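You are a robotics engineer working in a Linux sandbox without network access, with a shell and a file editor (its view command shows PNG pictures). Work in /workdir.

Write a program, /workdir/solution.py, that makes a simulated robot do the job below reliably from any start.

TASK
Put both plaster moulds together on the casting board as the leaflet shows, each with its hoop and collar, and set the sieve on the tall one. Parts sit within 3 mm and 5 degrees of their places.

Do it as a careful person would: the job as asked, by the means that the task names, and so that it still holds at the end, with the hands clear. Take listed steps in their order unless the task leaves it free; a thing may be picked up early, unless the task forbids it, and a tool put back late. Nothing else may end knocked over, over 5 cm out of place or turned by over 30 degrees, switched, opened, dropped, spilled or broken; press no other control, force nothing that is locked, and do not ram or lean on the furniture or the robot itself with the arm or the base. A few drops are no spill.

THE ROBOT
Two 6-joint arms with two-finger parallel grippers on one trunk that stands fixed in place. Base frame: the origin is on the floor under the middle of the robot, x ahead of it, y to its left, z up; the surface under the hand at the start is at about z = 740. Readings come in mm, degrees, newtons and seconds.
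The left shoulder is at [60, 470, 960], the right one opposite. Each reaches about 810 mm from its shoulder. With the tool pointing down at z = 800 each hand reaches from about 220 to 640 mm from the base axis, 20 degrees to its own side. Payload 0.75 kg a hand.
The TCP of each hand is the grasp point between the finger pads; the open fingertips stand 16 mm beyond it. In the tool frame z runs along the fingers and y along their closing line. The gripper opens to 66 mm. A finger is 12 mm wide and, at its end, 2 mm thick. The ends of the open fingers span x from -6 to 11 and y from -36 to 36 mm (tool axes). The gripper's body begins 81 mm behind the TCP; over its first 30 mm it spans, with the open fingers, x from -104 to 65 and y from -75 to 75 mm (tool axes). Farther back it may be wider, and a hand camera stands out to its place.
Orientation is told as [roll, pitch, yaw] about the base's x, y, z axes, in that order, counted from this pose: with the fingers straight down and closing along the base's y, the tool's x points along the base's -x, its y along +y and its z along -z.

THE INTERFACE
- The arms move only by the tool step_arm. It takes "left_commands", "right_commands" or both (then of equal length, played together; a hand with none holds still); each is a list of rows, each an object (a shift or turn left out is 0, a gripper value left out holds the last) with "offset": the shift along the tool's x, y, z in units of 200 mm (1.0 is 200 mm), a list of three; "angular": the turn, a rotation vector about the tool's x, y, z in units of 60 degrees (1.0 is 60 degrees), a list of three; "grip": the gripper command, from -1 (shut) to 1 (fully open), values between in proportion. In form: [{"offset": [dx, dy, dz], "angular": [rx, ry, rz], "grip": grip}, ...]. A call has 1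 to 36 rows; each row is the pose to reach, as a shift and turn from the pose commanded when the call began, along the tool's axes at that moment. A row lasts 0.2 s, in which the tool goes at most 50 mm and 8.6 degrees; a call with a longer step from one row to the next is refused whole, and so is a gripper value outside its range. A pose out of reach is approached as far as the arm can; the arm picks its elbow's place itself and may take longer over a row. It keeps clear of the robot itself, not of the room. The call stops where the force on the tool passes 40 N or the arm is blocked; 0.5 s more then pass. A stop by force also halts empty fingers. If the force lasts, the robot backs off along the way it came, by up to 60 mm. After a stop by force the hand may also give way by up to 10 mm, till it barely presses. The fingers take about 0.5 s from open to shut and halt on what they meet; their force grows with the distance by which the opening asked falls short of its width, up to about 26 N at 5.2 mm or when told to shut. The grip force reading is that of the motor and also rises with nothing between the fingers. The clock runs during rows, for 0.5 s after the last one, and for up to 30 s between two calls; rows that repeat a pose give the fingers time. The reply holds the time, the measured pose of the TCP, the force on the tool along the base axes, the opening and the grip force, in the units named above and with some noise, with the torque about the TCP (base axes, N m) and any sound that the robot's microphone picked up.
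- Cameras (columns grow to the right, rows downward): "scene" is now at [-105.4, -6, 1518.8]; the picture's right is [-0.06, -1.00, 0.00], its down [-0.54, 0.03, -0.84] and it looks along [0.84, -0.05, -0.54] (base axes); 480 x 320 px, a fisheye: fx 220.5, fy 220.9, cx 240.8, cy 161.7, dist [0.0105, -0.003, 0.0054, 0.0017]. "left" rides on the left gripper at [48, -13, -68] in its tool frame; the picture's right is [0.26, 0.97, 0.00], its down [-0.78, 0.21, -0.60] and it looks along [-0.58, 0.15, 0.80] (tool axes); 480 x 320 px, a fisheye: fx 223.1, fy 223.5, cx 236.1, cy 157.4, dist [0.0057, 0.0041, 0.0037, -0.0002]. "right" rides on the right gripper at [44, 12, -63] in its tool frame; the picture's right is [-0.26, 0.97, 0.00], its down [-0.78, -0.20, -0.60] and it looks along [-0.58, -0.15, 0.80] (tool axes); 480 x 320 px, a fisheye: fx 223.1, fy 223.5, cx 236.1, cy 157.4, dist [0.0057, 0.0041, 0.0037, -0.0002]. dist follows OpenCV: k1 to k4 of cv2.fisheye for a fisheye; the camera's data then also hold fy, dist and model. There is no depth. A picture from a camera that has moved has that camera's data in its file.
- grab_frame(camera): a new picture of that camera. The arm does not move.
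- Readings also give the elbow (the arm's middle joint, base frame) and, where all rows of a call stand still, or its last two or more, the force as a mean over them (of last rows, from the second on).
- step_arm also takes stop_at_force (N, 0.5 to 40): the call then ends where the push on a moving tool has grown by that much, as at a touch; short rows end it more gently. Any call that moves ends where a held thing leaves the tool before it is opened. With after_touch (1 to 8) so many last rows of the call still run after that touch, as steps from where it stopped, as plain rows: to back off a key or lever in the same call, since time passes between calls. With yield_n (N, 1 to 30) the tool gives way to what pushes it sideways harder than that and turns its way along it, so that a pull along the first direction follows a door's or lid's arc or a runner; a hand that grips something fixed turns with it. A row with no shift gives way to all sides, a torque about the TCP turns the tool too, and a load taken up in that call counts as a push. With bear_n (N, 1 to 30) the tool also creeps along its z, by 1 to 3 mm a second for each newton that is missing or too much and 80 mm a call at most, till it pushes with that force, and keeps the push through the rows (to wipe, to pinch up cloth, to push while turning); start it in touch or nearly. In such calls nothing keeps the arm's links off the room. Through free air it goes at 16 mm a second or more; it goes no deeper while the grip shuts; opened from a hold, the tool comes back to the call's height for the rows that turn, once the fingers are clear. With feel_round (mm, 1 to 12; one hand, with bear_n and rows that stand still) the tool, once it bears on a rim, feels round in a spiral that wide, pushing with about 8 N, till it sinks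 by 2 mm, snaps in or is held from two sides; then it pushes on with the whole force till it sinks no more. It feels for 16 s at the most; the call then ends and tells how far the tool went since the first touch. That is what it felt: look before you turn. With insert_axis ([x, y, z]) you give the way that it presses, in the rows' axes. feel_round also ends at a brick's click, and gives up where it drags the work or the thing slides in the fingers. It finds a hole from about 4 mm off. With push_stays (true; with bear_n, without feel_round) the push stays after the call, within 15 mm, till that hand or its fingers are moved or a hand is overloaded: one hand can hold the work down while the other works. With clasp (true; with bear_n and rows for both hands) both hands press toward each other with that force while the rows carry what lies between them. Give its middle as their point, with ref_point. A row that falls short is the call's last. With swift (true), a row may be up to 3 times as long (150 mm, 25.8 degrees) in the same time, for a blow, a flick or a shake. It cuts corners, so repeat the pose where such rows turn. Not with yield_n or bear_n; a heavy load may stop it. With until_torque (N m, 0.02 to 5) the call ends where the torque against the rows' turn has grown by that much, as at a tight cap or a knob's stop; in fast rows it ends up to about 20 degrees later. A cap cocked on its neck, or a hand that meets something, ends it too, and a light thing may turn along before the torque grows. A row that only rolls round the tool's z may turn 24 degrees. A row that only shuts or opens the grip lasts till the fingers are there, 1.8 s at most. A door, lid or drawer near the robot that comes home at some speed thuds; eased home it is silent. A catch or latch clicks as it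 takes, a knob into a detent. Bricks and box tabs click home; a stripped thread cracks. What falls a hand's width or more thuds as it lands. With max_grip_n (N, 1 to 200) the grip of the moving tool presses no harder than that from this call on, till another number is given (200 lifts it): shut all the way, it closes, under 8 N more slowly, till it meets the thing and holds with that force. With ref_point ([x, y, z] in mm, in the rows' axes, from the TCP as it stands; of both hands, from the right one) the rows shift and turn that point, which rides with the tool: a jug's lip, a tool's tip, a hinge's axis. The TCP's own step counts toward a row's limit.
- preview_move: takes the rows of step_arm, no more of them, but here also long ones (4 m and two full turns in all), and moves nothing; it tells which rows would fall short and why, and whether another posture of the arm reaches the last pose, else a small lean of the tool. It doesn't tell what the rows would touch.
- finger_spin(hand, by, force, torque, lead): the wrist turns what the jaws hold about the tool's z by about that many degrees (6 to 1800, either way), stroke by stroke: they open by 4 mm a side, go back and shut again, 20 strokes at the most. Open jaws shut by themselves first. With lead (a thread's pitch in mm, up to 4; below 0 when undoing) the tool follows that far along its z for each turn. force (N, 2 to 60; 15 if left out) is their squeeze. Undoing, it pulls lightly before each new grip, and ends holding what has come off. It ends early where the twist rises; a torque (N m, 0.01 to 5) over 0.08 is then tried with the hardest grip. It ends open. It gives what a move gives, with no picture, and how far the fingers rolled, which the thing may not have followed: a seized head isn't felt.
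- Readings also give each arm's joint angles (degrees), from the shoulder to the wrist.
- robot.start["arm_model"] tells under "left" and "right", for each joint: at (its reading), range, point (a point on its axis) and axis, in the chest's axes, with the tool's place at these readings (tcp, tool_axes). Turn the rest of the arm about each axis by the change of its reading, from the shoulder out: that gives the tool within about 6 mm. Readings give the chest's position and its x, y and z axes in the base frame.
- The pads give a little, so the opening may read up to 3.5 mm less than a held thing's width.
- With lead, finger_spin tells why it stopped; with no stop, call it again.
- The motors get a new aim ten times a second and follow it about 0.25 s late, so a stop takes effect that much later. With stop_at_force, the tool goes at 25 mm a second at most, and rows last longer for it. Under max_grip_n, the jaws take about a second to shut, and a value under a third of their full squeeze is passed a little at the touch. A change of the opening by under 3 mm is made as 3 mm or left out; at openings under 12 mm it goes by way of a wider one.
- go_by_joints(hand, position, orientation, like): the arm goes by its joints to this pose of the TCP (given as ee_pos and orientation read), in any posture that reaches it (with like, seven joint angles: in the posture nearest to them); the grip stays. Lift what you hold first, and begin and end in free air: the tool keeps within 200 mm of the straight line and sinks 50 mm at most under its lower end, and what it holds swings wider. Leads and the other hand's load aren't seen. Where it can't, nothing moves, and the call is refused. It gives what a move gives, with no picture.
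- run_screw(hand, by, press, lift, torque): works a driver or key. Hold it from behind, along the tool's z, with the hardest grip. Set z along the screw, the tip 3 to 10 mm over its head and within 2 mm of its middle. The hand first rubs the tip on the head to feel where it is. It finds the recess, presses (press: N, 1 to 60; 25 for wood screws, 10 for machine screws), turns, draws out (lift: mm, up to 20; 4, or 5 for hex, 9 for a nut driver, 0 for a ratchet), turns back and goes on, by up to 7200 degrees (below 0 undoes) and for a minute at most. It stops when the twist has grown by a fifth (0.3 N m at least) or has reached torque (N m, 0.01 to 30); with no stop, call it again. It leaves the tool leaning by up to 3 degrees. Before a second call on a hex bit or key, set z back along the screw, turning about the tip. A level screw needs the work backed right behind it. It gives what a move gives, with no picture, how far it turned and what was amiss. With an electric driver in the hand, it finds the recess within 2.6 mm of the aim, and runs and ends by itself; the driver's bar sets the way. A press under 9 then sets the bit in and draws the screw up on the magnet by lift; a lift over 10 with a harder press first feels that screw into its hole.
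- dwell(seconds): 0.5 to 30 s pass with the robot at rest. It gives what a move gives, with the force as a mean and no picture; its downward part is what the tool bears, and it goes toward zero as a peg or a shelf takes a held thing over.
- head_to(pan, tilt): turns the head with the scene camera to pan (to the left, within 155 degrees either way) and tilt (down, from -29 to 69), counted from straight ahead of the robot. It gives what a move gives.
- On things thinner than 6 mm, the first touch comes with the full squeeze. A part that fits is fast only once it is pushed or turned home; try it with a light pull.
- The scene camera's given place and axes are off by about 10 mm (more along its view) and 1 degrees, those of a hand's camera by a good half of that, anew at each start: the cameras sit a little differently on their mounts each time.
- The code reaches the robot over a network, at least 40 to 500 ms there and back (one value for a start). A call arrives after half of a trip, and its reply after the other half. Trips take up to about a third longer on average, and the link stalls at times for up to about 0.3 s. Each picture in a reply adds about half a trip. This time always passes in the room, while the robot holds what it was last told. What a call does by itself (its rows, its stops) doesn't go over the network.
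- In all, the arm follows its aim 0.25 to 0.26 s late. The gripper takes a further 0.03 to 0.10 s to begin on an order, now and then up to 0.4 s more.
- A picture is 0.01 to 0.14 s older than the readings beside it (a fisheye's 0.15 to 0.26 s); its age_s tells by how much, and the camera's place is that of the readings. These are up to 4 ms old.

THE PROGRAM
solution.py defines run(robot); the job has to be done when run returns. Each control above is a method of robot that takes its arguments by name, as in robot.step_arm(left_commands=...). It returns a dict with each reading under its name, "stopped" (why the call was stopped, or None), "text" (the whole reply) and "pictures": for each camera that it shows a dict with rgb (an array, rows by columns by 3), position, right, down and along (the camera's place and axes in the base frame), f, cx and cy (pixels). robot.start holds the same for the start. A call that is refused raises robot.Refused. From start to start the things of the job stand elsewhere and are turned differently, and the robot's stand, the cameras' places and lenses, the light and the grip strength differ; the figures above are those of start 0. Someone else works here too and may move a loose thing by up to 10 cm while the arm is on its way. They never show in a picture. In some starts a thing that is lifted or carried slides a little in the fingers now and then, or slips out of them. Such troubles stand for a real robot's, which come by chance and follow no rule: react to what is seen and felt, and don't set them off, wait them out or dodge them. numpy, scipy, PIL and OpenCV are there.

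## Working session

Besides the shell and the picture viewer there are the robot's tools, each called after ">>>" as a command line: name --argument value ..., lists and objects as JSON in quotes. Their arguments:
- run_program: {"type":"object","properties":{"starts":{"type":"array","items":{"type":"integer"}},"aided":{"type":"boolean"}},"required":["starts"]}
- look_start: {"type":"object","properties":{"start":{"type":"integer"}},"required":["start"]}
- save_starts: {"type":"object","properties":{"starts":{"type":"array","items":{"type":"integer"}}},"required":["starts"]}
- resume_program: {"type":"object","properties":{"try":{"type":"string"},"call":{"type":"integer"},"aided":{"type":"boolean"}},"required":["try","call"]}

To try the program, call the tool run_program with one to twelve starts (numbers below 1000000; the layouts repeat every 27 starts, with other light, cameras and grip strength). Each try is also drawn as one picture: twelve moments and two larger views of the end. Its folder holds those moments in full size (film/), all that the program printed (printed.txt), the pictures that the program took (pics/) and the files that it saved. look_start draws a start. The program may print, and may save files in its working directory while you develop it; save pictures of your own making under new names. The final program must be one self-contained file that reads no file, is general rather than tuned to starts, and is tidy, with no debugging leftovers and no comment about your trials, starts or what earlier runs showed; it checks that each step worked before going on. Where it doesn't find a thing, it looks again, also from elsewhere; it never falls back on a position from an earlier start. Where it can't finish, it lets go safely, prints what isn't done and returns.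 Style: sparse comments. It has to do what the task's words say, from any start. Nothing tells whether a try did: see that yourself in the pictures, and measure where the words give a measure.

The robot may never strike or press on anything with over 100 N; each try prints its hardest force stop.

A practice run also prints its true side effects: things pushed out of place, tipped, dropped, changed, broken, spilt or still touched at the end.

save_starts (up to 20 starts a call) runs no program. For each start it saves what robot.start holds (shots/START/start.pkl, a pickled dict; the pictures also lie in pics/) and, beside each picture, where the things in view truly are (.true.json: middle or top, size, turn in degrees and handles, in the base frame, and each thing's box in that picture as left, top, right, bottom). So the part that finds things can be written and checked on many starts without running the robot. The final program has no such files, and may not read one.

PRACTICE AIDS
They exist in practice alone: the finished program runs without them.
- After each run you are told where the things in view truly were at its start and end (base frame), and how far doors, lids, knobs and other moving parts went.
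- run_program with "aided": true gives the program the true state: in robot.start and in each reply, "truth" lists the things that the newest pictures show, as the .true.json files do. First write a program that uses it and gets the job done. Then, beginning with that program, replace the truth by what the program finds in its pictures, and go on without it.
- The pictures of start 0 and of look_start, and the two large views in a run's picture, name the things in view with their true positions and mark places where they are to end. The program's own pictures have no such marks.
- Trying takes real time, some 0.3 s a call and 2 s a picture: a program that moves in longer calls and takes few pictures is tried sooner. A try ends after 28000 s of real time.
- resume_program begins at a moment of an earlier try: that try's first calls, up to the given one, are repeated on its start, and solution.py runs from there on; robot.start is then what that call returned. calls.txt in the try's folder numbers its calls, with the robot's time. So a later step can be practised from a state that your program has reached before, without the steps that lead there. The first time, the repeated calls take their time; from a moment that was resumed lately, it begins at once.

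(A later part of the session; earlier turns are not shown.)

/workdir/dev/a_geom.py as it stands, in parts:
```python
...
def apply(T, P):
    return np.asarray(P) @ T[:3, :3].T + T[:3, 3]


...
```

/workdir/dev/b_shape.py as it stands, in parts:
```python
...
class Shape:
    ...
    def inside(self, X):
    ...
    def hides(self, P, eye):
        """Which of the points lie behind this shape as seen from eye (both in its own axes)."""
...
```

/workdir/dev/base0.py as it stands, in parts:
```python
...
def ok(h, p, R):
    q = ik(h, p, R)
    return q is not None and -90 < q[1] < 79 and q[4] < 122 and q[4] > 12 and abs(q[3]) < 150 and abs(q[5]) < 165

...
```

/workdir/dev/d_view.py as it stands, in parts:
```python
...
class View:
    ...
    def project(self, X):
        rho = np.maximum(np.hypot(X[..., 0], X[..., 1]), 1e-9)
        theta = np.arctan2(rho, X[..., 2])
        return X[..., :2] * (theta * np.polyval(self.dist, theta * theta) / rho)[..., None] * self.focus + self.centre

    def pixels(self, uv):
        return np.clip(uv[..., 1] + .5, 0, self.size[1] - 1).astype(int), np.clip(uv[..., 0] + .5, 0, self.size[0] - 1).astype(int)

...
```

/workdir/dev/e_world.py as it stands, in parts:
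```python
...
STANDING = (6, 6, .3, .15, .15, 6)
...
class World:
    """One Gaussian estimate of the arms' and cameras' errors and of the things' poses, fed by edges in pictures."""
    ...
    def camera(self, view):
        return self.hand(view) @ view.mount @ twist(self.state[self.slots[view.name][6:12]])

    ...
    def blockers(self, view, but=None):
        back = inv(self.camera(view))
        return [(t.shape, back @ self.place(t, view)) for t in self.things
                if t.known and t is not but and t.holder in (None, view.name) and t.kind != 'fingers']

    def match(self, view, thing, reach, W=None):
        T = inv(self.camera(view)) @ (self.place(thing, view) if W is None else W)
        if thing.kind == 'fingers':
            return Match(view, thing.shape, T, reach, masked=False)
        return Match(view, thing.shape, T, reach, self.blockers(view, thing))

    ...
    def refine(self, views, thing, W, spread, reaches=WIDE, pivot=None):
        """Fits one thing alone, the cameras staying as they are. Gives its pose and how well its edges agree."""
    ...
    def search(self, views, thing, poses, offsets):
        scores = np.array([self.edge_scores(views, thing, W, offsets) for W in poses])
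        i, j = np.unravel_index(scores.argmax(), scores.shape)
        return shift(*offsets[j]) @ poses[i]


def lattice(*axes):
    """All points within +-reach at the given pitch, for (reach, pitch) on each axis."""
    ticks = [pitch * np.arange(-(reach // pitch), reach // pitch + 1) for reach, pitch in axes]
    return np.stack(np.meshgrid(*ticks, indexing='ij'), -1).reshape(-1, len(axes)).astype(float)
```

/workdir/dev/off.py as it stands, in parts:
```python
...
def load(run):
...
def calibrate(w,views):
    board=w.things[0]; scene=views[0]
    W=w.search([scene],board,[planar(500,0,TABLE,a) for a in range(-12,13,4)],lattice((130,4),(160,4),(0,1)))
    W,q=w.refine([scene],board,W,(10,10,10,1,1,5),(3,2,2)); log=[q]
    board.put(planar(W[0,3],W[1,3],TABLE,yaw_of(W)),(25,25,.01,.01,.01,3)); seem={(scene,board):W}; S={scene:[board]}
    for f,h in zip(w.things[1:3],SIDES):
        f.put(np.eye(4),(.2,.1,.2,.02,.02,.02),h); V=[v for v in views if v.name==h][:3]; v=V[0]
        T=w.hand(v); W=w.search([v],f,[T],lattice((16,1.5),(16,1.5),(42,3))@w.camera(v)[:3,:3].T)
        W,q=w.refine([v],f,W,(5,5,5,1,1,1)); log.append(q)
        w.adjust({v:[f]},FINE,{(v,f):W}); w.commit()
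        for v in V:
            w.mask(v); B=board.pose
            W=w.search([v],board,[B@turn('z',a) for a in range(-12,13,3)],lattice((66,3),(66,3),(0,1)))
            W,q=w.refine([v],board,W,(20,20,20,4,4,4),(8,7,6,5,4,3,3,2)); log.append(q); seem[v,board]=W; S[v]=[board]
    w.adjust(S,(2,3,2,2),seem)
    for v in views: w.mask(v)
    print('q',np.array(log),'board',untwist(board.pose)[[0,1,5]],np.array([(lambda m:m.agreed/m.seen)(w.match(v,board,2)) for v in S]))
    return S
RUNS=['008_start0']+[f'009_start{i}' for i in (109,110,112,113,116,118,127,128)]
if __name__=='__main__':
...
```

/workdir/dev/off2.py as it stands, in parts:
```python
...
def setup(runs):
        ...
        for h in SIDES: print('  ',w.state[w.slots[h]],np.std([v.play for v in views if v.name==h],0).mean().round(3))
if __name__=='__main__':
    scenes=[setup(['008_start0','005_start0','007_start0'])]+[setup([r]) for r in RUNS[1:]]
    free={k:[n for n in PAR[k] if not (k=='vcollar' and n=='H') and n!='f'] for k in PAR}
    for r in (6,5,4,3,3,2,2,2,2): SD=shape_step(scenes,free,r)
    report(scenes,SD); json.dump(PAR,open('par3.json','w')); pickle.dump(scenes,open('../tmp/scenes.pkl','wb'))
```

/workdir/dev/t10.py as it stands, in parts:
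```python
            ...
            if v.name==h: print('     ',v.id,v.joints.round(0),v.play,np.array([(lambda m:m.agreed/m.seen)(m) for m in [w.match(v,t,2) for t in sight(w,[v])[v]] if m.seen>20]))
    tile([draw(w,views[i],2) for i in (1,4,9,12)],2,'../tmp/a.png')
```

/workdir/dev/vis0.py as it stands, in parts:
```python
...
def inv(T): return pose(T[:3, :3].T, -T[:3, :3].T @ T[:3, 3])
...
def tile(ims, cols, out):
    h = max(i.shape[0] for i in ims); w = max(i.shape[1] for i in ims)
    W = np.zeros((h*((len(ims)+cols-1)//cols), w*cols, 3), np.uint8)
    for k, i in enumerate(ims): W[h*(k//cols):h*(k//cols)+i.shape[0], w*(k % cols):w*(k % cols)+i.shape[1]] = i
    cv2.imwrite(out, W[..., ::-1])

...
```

```bash
cd /workdir/dev; export OMP_NUM_THREADS=1 OPENBLAS_NUM_THREADS=1; python3 t12.py 010_start127 010_start112 2>&1 | tail -50
```

```text
q [0.78 0.91 0.79 0.82 0.91 0.92 0.81 0.81 0.92] board [529.54 -50.68   0.56] [0.81 0.82 0.84 0.92 0.82 0.81 0.94]
q [0.81 0.88 0.95 0.86 0.93 0.91 0.95 0.86 0.96] board [476.42 -50.05  -0.27] [0.86 0.97 0.89 0.95 0.96 0.87 0.97]
010_start127
none  cost 1041 prior 31 play 0.030 0.036
     bx=-5.82(0.73) by=-2.89(0.54) bz=-1.05(1.16)
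     bx=4.43(0.68) by=-1.92(0.59) bz=-0.47(1.16)
lens  cost 1035 prior 29 play 0.023 0.037
     bx=-5.92(0.75) by=-2.92(0.55) bz=-0.93(1.16) f=0.18(0.13) cx=-0.57(0.55) cy=0.06(0.42) k=-0.11(0.06) fy=0.00(0.06)
     bx=4.43(0.74) by=-1.88(0.61) bz=-0.50(1.17) f=0.12(0.14) cx=0.01(0.56) cy=0.05(0.43) k=-0.07(0.06) fy=-0.04(0.06)
tilt  cost 1039 prior 23 play 0.026 0.024
     bx=-5.51(0.75) by=-2.56(0.57) bz=-1.08(1.16) brx=0.11(0.12) bry=-0.11(0.13)
     bx=4.01(0.70) by=-1.39(0.62) bz=-0.35(1.16) brx=0.14(0.14) bry=0.22(0.14)
links  cost 1041 prior 30 play 0.029 0.034
     bx=-5.65(0.85) by=-3.11(0.66) bz=-0.79(1.40) L1=-0.27(0.73) L2=-0.32(0.89)
     bx=4.22(0.80) by=-1.86(0.71) bz=0.27(1.41) L1=-0.63(0.74) L2=0.55(0.85)
sag  cost 1040 prior 29 play 0.028 0.033
     bx=-5.78(0.79) by=-2.85(0.56) bz=-1.32(1.25) sag1=0.01(0.02) sag2=-0.02(0.23) sag3=0.37(0.84) sag4=-0.10(0.32)
     bx=4.16(0.75) by=-1.93(0.61) bz=0.23(1.26) sag1=-0.03(0.03) sag2=0.08(0.23) sag3=-0.06(0.85) sag4=0.06(0.31)
play  cost 1039 prior 28 play 0.025 0.033
     bx=-5.93(0.83) by=-2.96(0.60) bz=-0.72(1.28) pl0=-0.00(0.04) pl1=-0.02(0.04) pl2=-0.04(0.06) pl3=-0.05(0.33) pl4=0.04(0.05) pl5=-0.06(0.04)
     bx=4.40(0.76) by=-2.03(0.65) bz=-0.14(1.28) pl0=-0.02(0.04) pl1=-0.03(0.04) pl2=-0.01(0.06) pl3=-0.08(0.26) pl4=-0.03(0.05) pl5=0.03(0.05)
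gain  cost 1039 prior 27 play 0.026 0.030
     bx=-5.72(0.89) by=-3.07(0.65) bz=-0.85(1.36) g0=0.03(0.21) g1=-0.00(0.37) g2=-0.15(0.31) g3=0.00(2.00) g4=0.33(0.36) g5=-0.06(0.06)
     bx=3.95(0.82) by=-2.18(0.68) bz=0.17(1.37) g0=-0.18(0.20) g1=-0.40(0.38) g2=0.01(0.30) g3=-0.06(2.00) g4=-0.21(0.35) g5=0.05(0.06)
010_start112
none  cost 994 prior 38 play 0.027 0.041
     bx=0.25(0.73) by=1.39(0.56) bz=-1.59(1.16)
     bx=-6.21(0.71) by=4.57(0.56) bz=0.33(1.15)
lens  cost 988 prior 36 play 0.026 0.039
     bx=0.13(0.77) by=1.37(0.58) bz=-1.49(1.17) f=0.18(0.14) cx=-0.25(0.66) cy=0.10(0.43) k=-0.09(0.07) fy=-0.04(0.06)
     bx=-6.19(0.73) by=4.48(0.57) bz=0.32(1.17) f=-0.06(0.11) cx=-0.63(0.57) cy=-0.49(0.47) k=0.02(0.07) fy=-0.10(0.06)
tilt  cost 992 prior 28 play 0.023 0.031
     bx=0.09(0.76) by=1.10(0.59) bz=-1.56(1.16) brx=-0.02(0.13) bry=0.19(0.14)
     bx=-5.61(0.74) by=4.18(0.59) bz=0.14(1.15) brx=-0.34(0.13) bry=0.00(0.13)
links  cost 993 prior 37 play 0.028 0.040
     bx=0.52(0.89) by=0.96(0.67) bz=-0.49(1.41) L1=-1.05(0.76) L2=-0.11(0.87)
     bx=-5.98(0.84) by=4.86(0.69) bz=0.58(1.40) L1=-0.26(0.73) L2=-0.41(0.88)
sag  cost 993 prior 32 play 0.025 0.033
     bx=0.21(0.79) by=1.41(0.57) bz=-1.13(1.27) sag1=-0.03(0.03) sag2=0.13(0.23) sag3=-0.25(0.86) sag4=-0.34(0.31)
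     bx=-6.21(0.78) by=4.68(0.59) bz=0.22(1.25) sag1=0.02(0.03) sag2=-0.06(0.23) sag3=-0.15(0.82) sag4=0.60(0.31)
play  cost 992 prior 33 play 0.025 0.034
     bx=0.32(0.81) by=1.29(0.60) bz=-1.02(1.28) pl0=-0.00(0.04) pl1=-0.04(0.04) pl2=-0.05(0.06) pl3=0.12(0.32) pl4=0.04(0.05) pl5=-0.04(0.05)
     bx=-6.15(0.80) by=4.32(0.62) bz=0.78(1.27) pl0=-0.02(0.04) pl1=-0.03(0.04) pl2=-0.01(0.06) pl3=0.17(0.27) pl4=-0.07(0.05) pl5=0.01(0.05)
gain  cost 992 prior 30 play 0.024 0.032
     bx=0.17(0.85) by=1.23(0.62) bz=-0.53(1.38) g0=0.03(0.20) g1=-0.46(0.39) g2=-0.23(0.31) g3=0.01(2.00) g4=0.47(0.36) g5=-0.03(0.06)
     bx=-5.97(0.85) by=4.80(0.67) bz=-0.02(1.36) g0=0.01(0.20) g1=0.06(0.37) g2=-0.25(0.31) g3=0.01(2.00) g4=-0.81(0.36) g5=0.05(0.06)
```

```bash
cd /workdir/dev; export OMP_NUM_THREADS=1 OPENBLAS_NUM_THREADS=1
cat > t14.py <<'E'
from off2 import *
from multiprocessing import Pool
R=['010_start127','010_start112','010_start113','010_start101','008_start0']+[f'009_start{i}' for i in (109,110,116,118,128)]
def job(r):
    w,views=setup([r]); out={}
    for v in views:
        C=w.camera(v); back=inv(C); im=np.log(cv2.GaussianBlur(v.rgb,(0,0),.8)+4); f=np.dstack([im[...,0]-im[...,1],im[...,2]-im[...,1],im.mean(2)])
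        G=lattice((180,10),(450,10),(0,1))+[480,0,TABLE]; X=apply(back,G); px=v.pixels(v.project(X)); ok=v.clear[px]&(X[:,2]>0)
        ref=np.median(f[px][ok],0); out.setdefault((v.name,'ref'),[]).append(ref[None])
        vis=ok.copy()
        for s,U in w.blockers(v): vis&=~s.hides(apply(inv(U),X),inv(U)[:3,3])&~s.inside(apply(inv(U),X)+[0,0,3])
        out.setdefault((v.name,'table'),[]).append(f[px][vis]-ref)
        for t in w.things:
            if t.holder: continue
            X=apply(back@t.pose,t.shape.solid[:300]); px=v.pixels(v.project(X)); ok=v.clear[px]&(X[:,2]>0)
            for s,U in w.blockers(v,t): ok&=~s.hides(apply(inv(U),X),inv(U)[:3,3])
            out.setdefault((v.name,t.kind),[]).append(f[px][ok]-ref)
    return {k:np.vstack(a) for k,a in out.items()},(w,views)
if __name__=='__main__':
    res=Pool(2).map(job,R); pickle.dump([r[1] for r in res],open('../tmp/scenes.pkl','wb')); res=[r[0] for r in res]
    col=dict(table=(90,60,30),board=(255,150,0),vfoot=(255,255,255),quarter=(200,200,200),vcollar=(255,255,255),efoot=(0,255,0),half=(0,200,0),ecollar=(0,255,0),rhoop=(255,0,0),bhoop=(60,60,255),sieve=(255,255,0))
    ims=[]
    for r,o in zip(R,res):
        im=np.zeros((400,400,3),np.uint8)
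        for (c,k),a in o.items():
            if k in col:
                p=np.clip(a[:,:2]*[120,-120]+[160,200],0,399).astype(int); im[p[:,1],p[:,0]]=col[k]
        cv2.putText(im,r,(3,14),0,.5,(255,255,0)); ims.append(im); print(r,[o[c,'ref'].mean(0) for c in ('scene','left','right')])
    tile(ims,5,'../tmp/a.png')
    for k in col: print(k,*[np.percentile(np.vstack([o[c,k] for o in res for c in ('scene','left','right')]),p,axis=0) for p in (3,15,50,85,97)])
E
python3 t14.py | grep -v "^q "
```

```text
010_start127 [array([ 0.35, -0.47,  4.64], dtype=float32), array([ 0.34, -0.37,  4.72], dtype=float32), array([ 0.36, -0.4 ,  4.68], dtype=float32)]
010_start112 [array([ 0.34, -0.4 ,  4.48], dtype=float32), array([ 0.24, -0.26,  4.96], dtype=float32), array([ 0.36, -0.4 ,  4.35], dtype=float32)]
010_start113 [array([ 0.36, -0.47,  4.5 ], dtype=float32), array([ 0.34, -0.4 ,  4.56], dtype=float32), array([ 0.34, -0.43,  4.52], dtype=float32)]
010_start101 [array([ 0.38, -0.52,  4.19], dtype=float32), array([ 0.32, -0.41,  4.31], dtype=float32), array([ 0.3 , -0.45,  4.27], dtype=float32)]
008_start0 [array([ 0.34, -0.39,  4.34], dtype=float32), array([ 0.34, -0.37,  4.33], dtype=float32), array([ 0.28, -0.27,  4.5 ], dtype=float32)]
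009_start109 [array([ 0.26, -0.27,  4.53], dtype=float32), array([ 0.23, -0.21,  5.02], dtype=float32), array([ 0.23, -0.21,  4.94], dtype=float32)]
009_start110 [array([ 0.31, -0.34,  4.77], dtype=float32), array([ 0.28, -0.31,  4.82], dtype=float32), array([ 0.27, -0.29,  4.86], dtype=float32)]
009_start116 [array([ 0.29, -0.46,  4.52], dtype=float32), array([ 0.27, -0.37,  4.83], dtype=float32), array([ 0.27, -0.33,  4.71], dtype=float32)]
009_start118 [array([ 0.42, -0.64,  4.12], dtype=float32), array([ 0.35, -0.42,  4.59], dtype=float32), array([ 0.32, -0.42,  4.57], dtype=float32)]
009_start128 [array([ 0.28, -0.39,  4.33], dtype=float32), array([ 0.29, -0.34,  4.51], dtype=float32), array([ 0.3 , -0.39,  4.41], dtype=float32)]
table [-0.12 -0.28 -0.63] [-0.03 -0.12 -0.32] [ 0.02 -0.   -0.1 ] [0.07 0.09 0.08] [0.12 0.21 0.26]
board [-0.11 -0.38 -0.5 ] [-0.06 -0.19  0.05] [-0.01 -0.09  0.33] [0.04 0.01 0.52] [0.14 0.1  0.64]
vfoot [-0.37  0.19  0.04] [-0.33  0.24  0.39] [-0.29  0.34  0.69] [-0.24  0.42  0.94] [-0.2   0.5   1.08]
quarter [-0.35  0.1  -0.24] [-0.31  0.18  0.11] [-0.26  0.31  0.52] [-0.19  0.4   0.81] [-0.13  0.49  1.05]
vcollar [-0.36  0.15 -0.17] [-0.32  0.24  0.3 ] [-0.28  0.33  0.66] [-0.23  0.42  0.96] [-0.17  0.5   1.11]
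efoot [-0.26 -0.14 -0.27] [-0.23  0.01  0.12] [-0.19  0.12  0.55] [-0.12  0.22  0.83] [-0.04  0.27  0.98]
half [-0.24 -0.32 -0.4 ] [-0.21 -0.08 -0.06] [-0.15  0.07  0.35] [-0.08  0.19  0.68] [-0.01  0.26  0.87]
ecollar [-0.25 -0.26 -0.47] [-0.22 -0.03 -0.05] [-0.18  0.11  0.42] [-0.11  0.21  0.73] [-0.02  0.28  0.88]
rhoop [ 0.33 -0.86 -1.64] [ 0.58 -0.58 -1.27] [ 0.86 -0.22 -0.75] [ 1.2   0.01 -0.34] [ 1.49  0.17 -0.07]
bhoop [-1.53  0.32 -1.38] [-1.01  0.58 -1.01] [-0.57  0.8  -0.42] [-0.24  1.01  0.02] [-0.08  1.16  0.32]
sieve [-0.27 -2.79 -1.04] [-0.15 -2.43 -0.8 ] [-0.07 -1.2  -0.31] [-0.01 -0.3   0.17] [0.04 0.26 0.52]
```

View /workdir/tmp/a.png

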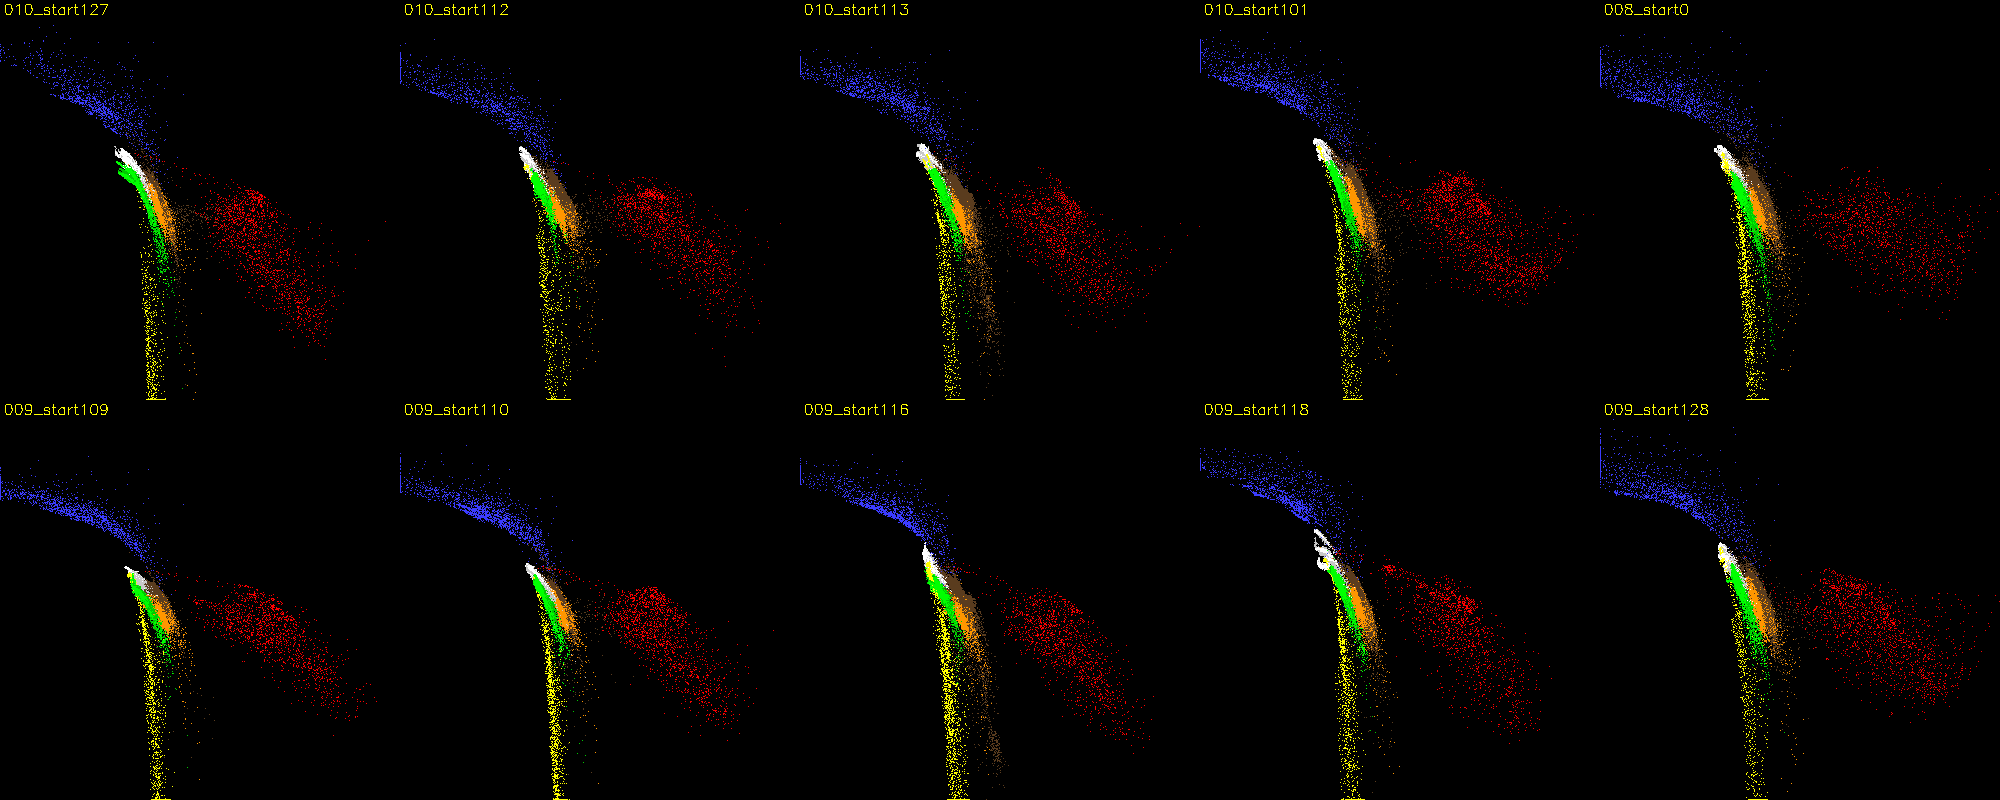

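```bash
cd /workdir/dev; cat > t15.py <<'E'
from off2 import *
S=pickle.load(open('../tmp/scenes.pkl','rb')); ims=[]
def classes(v,w):
    im=np.log(cv2.GaussianBlur(v.rgb,(0,0),.8)+4); f=np.dstack([im[...,0]-im[...,1],im[...,2]-im[...,1],im.mean(2)])
    G=lattice((180,10),(450,10),(0,1))+[480,0,TABLE]; X=apply(inv(w.camera(v)),G); px=v.pixels(v.project(X)); ok=v.clear[px]&(X[:,2]>0)
    B=apply(inv(w.things[0].pose),G); ok&=(abs(B[:,0])>90)|(abs(B[:,1])>165)
    ref=np.median(f[px][ok],0); u,b,l=np.moveaxis(f-ref,2,0)
    g=u+.35*b
    o=np.zeros(v.rgb.shape,np.uint8); o[:]=(70,45,20)
    o[(g<-.07)|(l>.55)]=(255,255,255); o[(g>.25)]=(255,0,0); o[(b>.25-ref[1])]=(0,0,255); o[(b<-.6)&(u<.05)]=(255,255,0)
    return o*(v.clear[...,None]), np.clip(128-g*600,0,255).astype(np.uint8)[...,None].repeat(3,2)
for k,i in ((0,12),(1,1),(5,12),(8,0),(8,12),(7,4)):
    w,V=S[k]; a,b=classes(V[i],w); ims+=[V[i].rgb.astype(np.uint8),b,a]
tile(ims,3,'../tmp/a.png')
E
python3 t15.py
```

```text
(no output)
```

View /workdir/tmp/a.png

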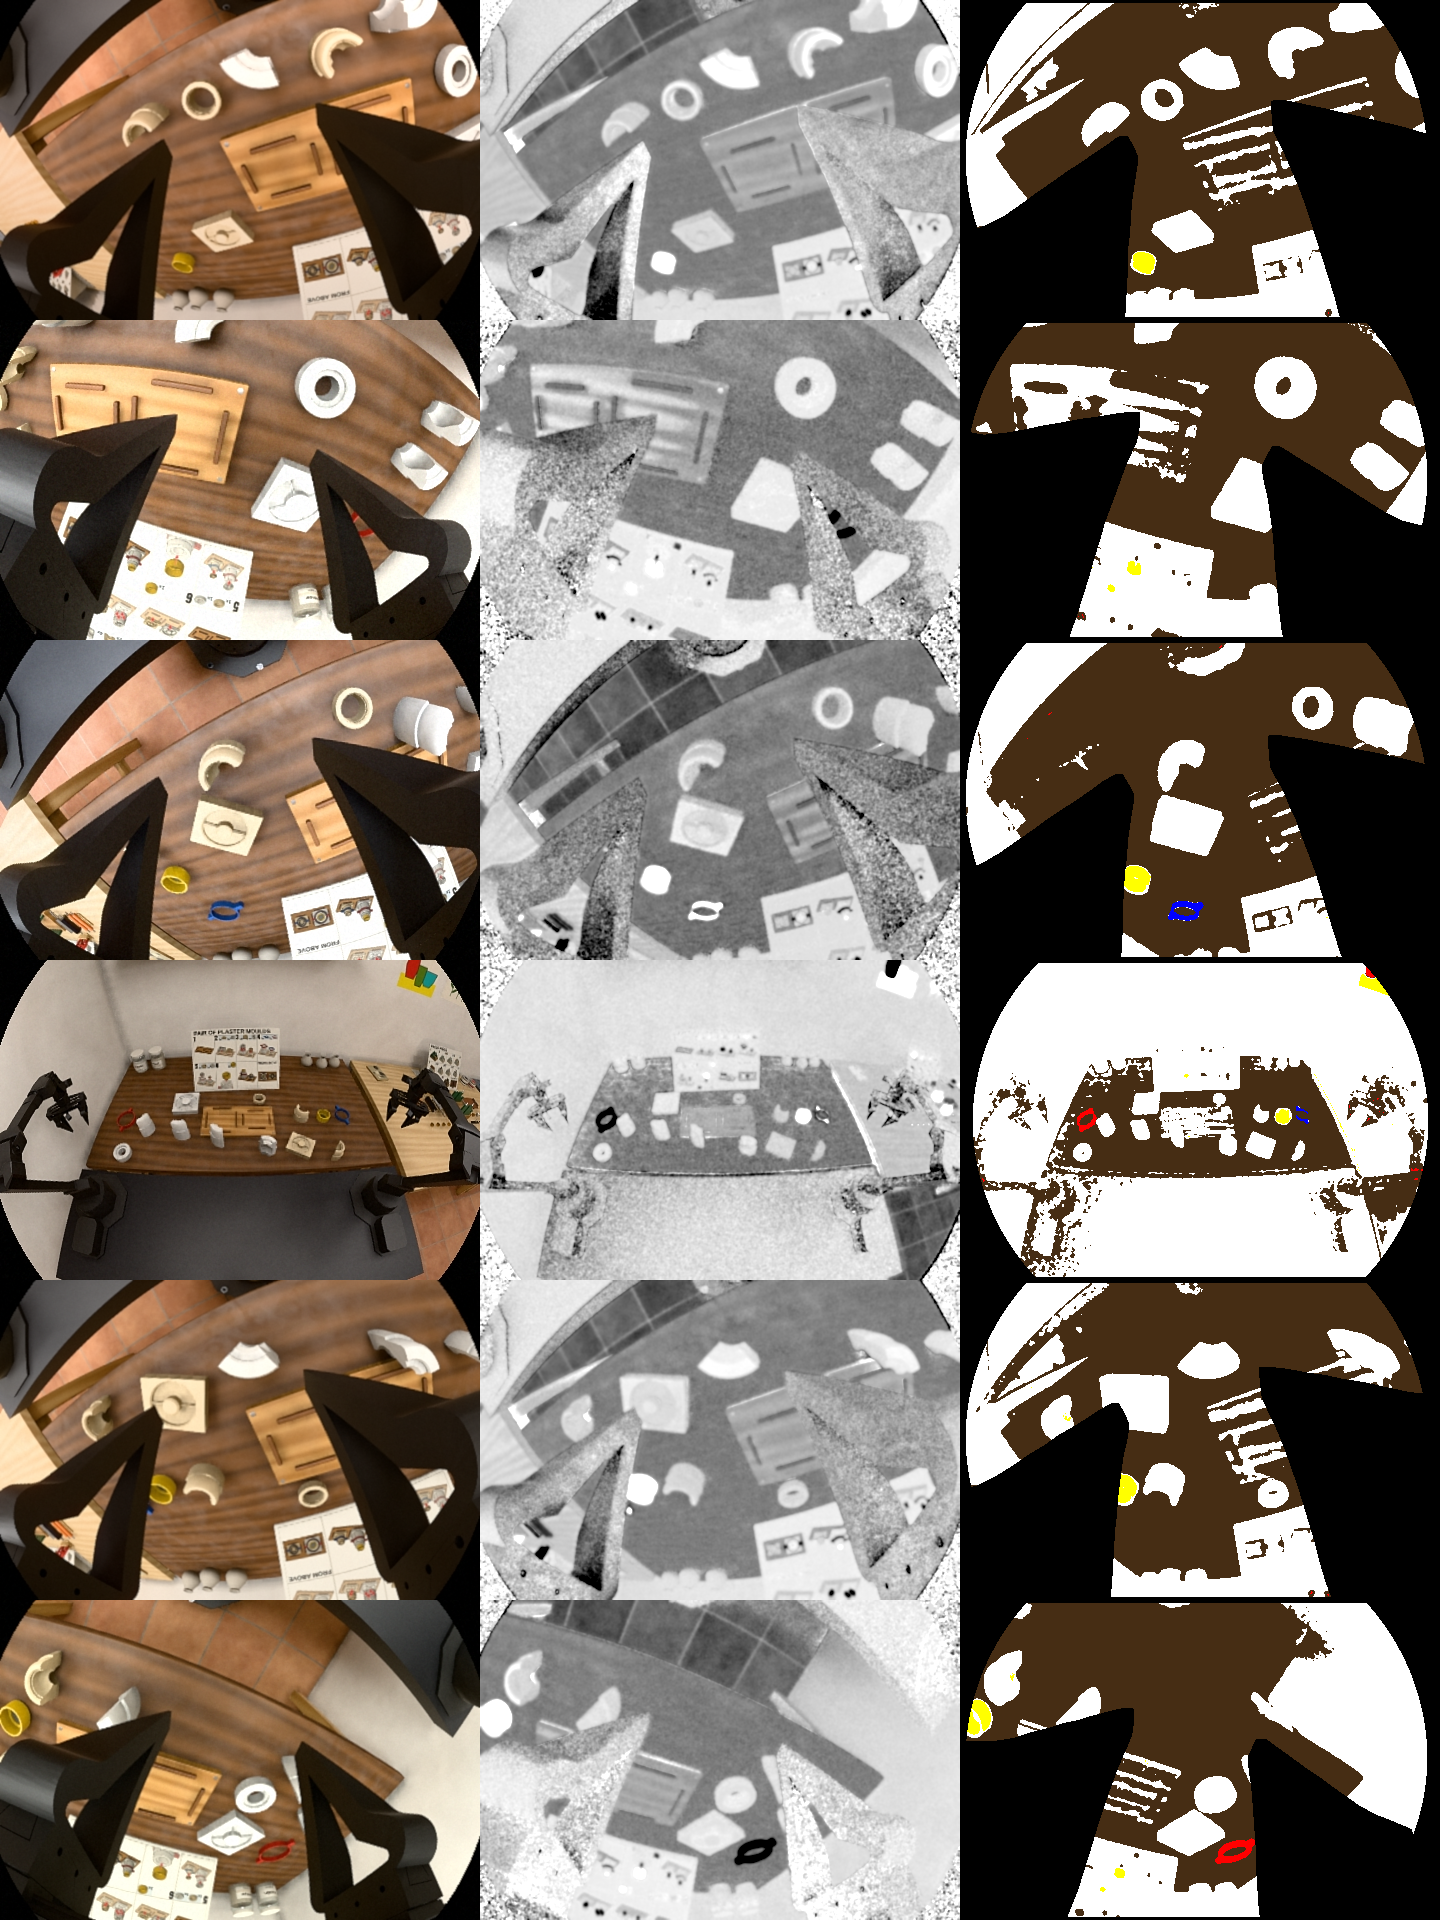

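```bash
cd /workdir/dev; export OMP_NUM_THREADS=1 OPENBLAS_NUM_THREADS=1; sed -i 's/if v.name==h\]\[:3\]/if v.name==h][:5]/' off.py; cat > t16.py <<'E'
from off2 import *
for r in ['010_start127','010_start112','010_start113','010_start101']:
    views,truth=load(r); w=World(['board','fingers','fingers']+[k for k,_ in truth]); t0=time.time(); calibrate(w,views); print(time.time()-t0)
    for h in SIDES: print('  ',w.state[w.slots[h]],np.sqrt(np.diag(w.posterior))[w.slots[h]])
    out=[]
    for t,(k,T) in zip(w.things[3:],truth):
        V=sorted(views[1:],key=lambda v:-w.match(v,t,2,T).seen)[:4]
        W=w.search(V,t,[T],lattice((15,1.5),(15,1.5),(0,1))); W,q=w.refine(V,t,W,STANDING,(3,2,2)); out.append(f'{k} {q:.2f}')
    print(out)
E
python3 t16.py
```

```text
q [0.81 0.88 0.95 0.86 0.93 0.76 0.63 0.91 0.95 0.86 0.96 0.82 0.92] board [475.52 -50.67  -0.27] [0.86 0.97 0.89 0.95 0.86 0.8  0.96 0.87 0.97 0.84 0.97]
3.713188409805298
   [-1.45  0.31 -0.41  3.65 -1.13 -3.48 -6.02 -0.14 -4.36  0.45  0.54 -0.12 -2.76 -0.68 -0.44] [0.35 0.31 0.45 0.11 0.27 0.25 0.25 0.25 0.25 0.08 0.12 0.07 3.73 2.36 1.41]
   [-1.2  -0.39  0.5   2.64  0.68 -0.83 -1.68 -1.33  1.6   0.19 -0.12  0.09  1.81  0.54 -0.17] [0.35 0.31 0.46 0.09 0.27 0.23 0.21 0.23 0.23 0.08 0.1  0.06 3.72 2.36 1.37]
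['vfoot 0.69', 'quarter 0.64', 'quarter 0.69', 'quarter 0.54', 'quarter 0.58', 'rhoop 0.76', 'vcollar 0.73', 'sieve 0.77', 'efoot 0.61', 'half 0.68', 'half 0.64', 'bhoop 0.77', 'ecollar 0.62']
q [0.78 0.91 0.79 0.82 0.91 0.83 0.82 0.92 0.81 0.81 0.92 0.52 0.92] board [529.56 -51.32   0.37] [0.81 0.82 0.84 0.93 0.87 0.86 0.82 0.81 0.94 0.78 0.97]
3.5969085693359375
   [ 0.59  0.21 -0.52 -1.52  0.27  2.06 -5.06  4.15 -4.32  0.34  0.17  0.17  1.8  -0.96 -0.14] [0.36 0.32 0.46 0.11 0.28 0.26 0.24 0.25 0.25 0.08 0.12 0.07 3.73 2.38 1.42]
   [ 1.55  0.29  0.15 -4.81 -1.71  2.94  1.22  1.77  3.39 -0.2  -0.07  0.74 -0.79  1.25  0.13] [0.35 0.3  0.43 0.09 0.26 0.24 0.2  0.23 0.23 0.08 0.1  0.06 3.72 2.38 1.39]
['vfoot 0.62', 'quarter 0.58', 'quarter 0.51', 'quarter 0.69', 'quarter 0.74', 'rhoop 0.77', 'vcollar 0.74', 'sieve 0.69', 'efoot 0.64', 'half 0.63', 'half 0.50', 'bhoop 0.71', 'ecollar 0.58']
q [0.75 0.89 0.85 0.77 0.94 0.58 0.94 0.89 0.77 0.68 0.87 0.49 0.87] board [572.75  -4.33  -0.56] [0.79 0.87 0.79 0.96 0.56 0.96 0.78 0.7  0.89 0.67 0.89]
3.623638153076172
   [-0.16 -0.14  0.22 -0.97 -0.98  0.97  3.21 -1.65  2.05  0.42  0.58  0.02 -0.16  1.5  -0.38] [0.35 0.31 0.45 0.09 0.27 0.25 0.24 0.23 0.23 0.08 0.12 0.07 3.73 2.39 1.42]
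   [-0.73 -0.07  0.07  1.    1.63  2.72  3.98 -2.97  7.54  0.53 -0.01  0.36  0.19 -1.57 -0.47] [0.35 0.31 0.45 0.09 0.27 0.24 0.22 0.22 0.23 0.08 0.11 0.06 3.73 2.39 1.42]
['vfoot 0.73', 'quarter 0.66', 'quarter 0.70', 'quarter 0.70', 'quarter 0.71', 'rhoop 0.59', 'vcollar 0.69', 'sieve 0.67', 'efoot 0.67', 'half 0.62', 'half 0.52', 'bhoop 0.60', 'ecollar 0.57']
q [0.77 0.91 0.92 0.8  0.92 0.7  0.64 0.88 0.6  0.48 0.65 0.46 0.9 ] board [479.38 -48.3    0.34] [0.81 0.93 0.81 0.94 0.72 0.78 0.76 0.46 0.66 0.48 0.91]
3.649661064147949
   [-0.27  0.16 -0.19  1.5  -0.66  1.84 -3.04 -1.49  8.72  0.33  0.55 -0.76 -0.68  0.17 -0.26] [0.35 0.31 0.45 0.11 0.27 0.25 0.21 0.23 0.23 0.08 0.11 0.06 3.73 2.38 1.4 ]
   [-0.87  0.55 -1.08  4.08 -0.64  2.13 -0.72 -2.37  0.47  0.69  0.06  0.26 -0.4  -0.58 -0.16] [0.35 0.33 0.5  0.13 0.3  0.25 0.26 0.25 0.24 0.09 0.12 0.07 3.73 2.38 1.4 ]
['vfoot 0.73', 'quarter 0.53', 'quarter 0.58', 'quarter 0.55', 'quarter 0.71', 'rhoop 0.67', 'vcollar 0.69', 'sieve 0.52', 'efoot 0.33', 'half 0.45', 'half 0.46', 'bhoop 0.45', 'ecollar 0.50']
```

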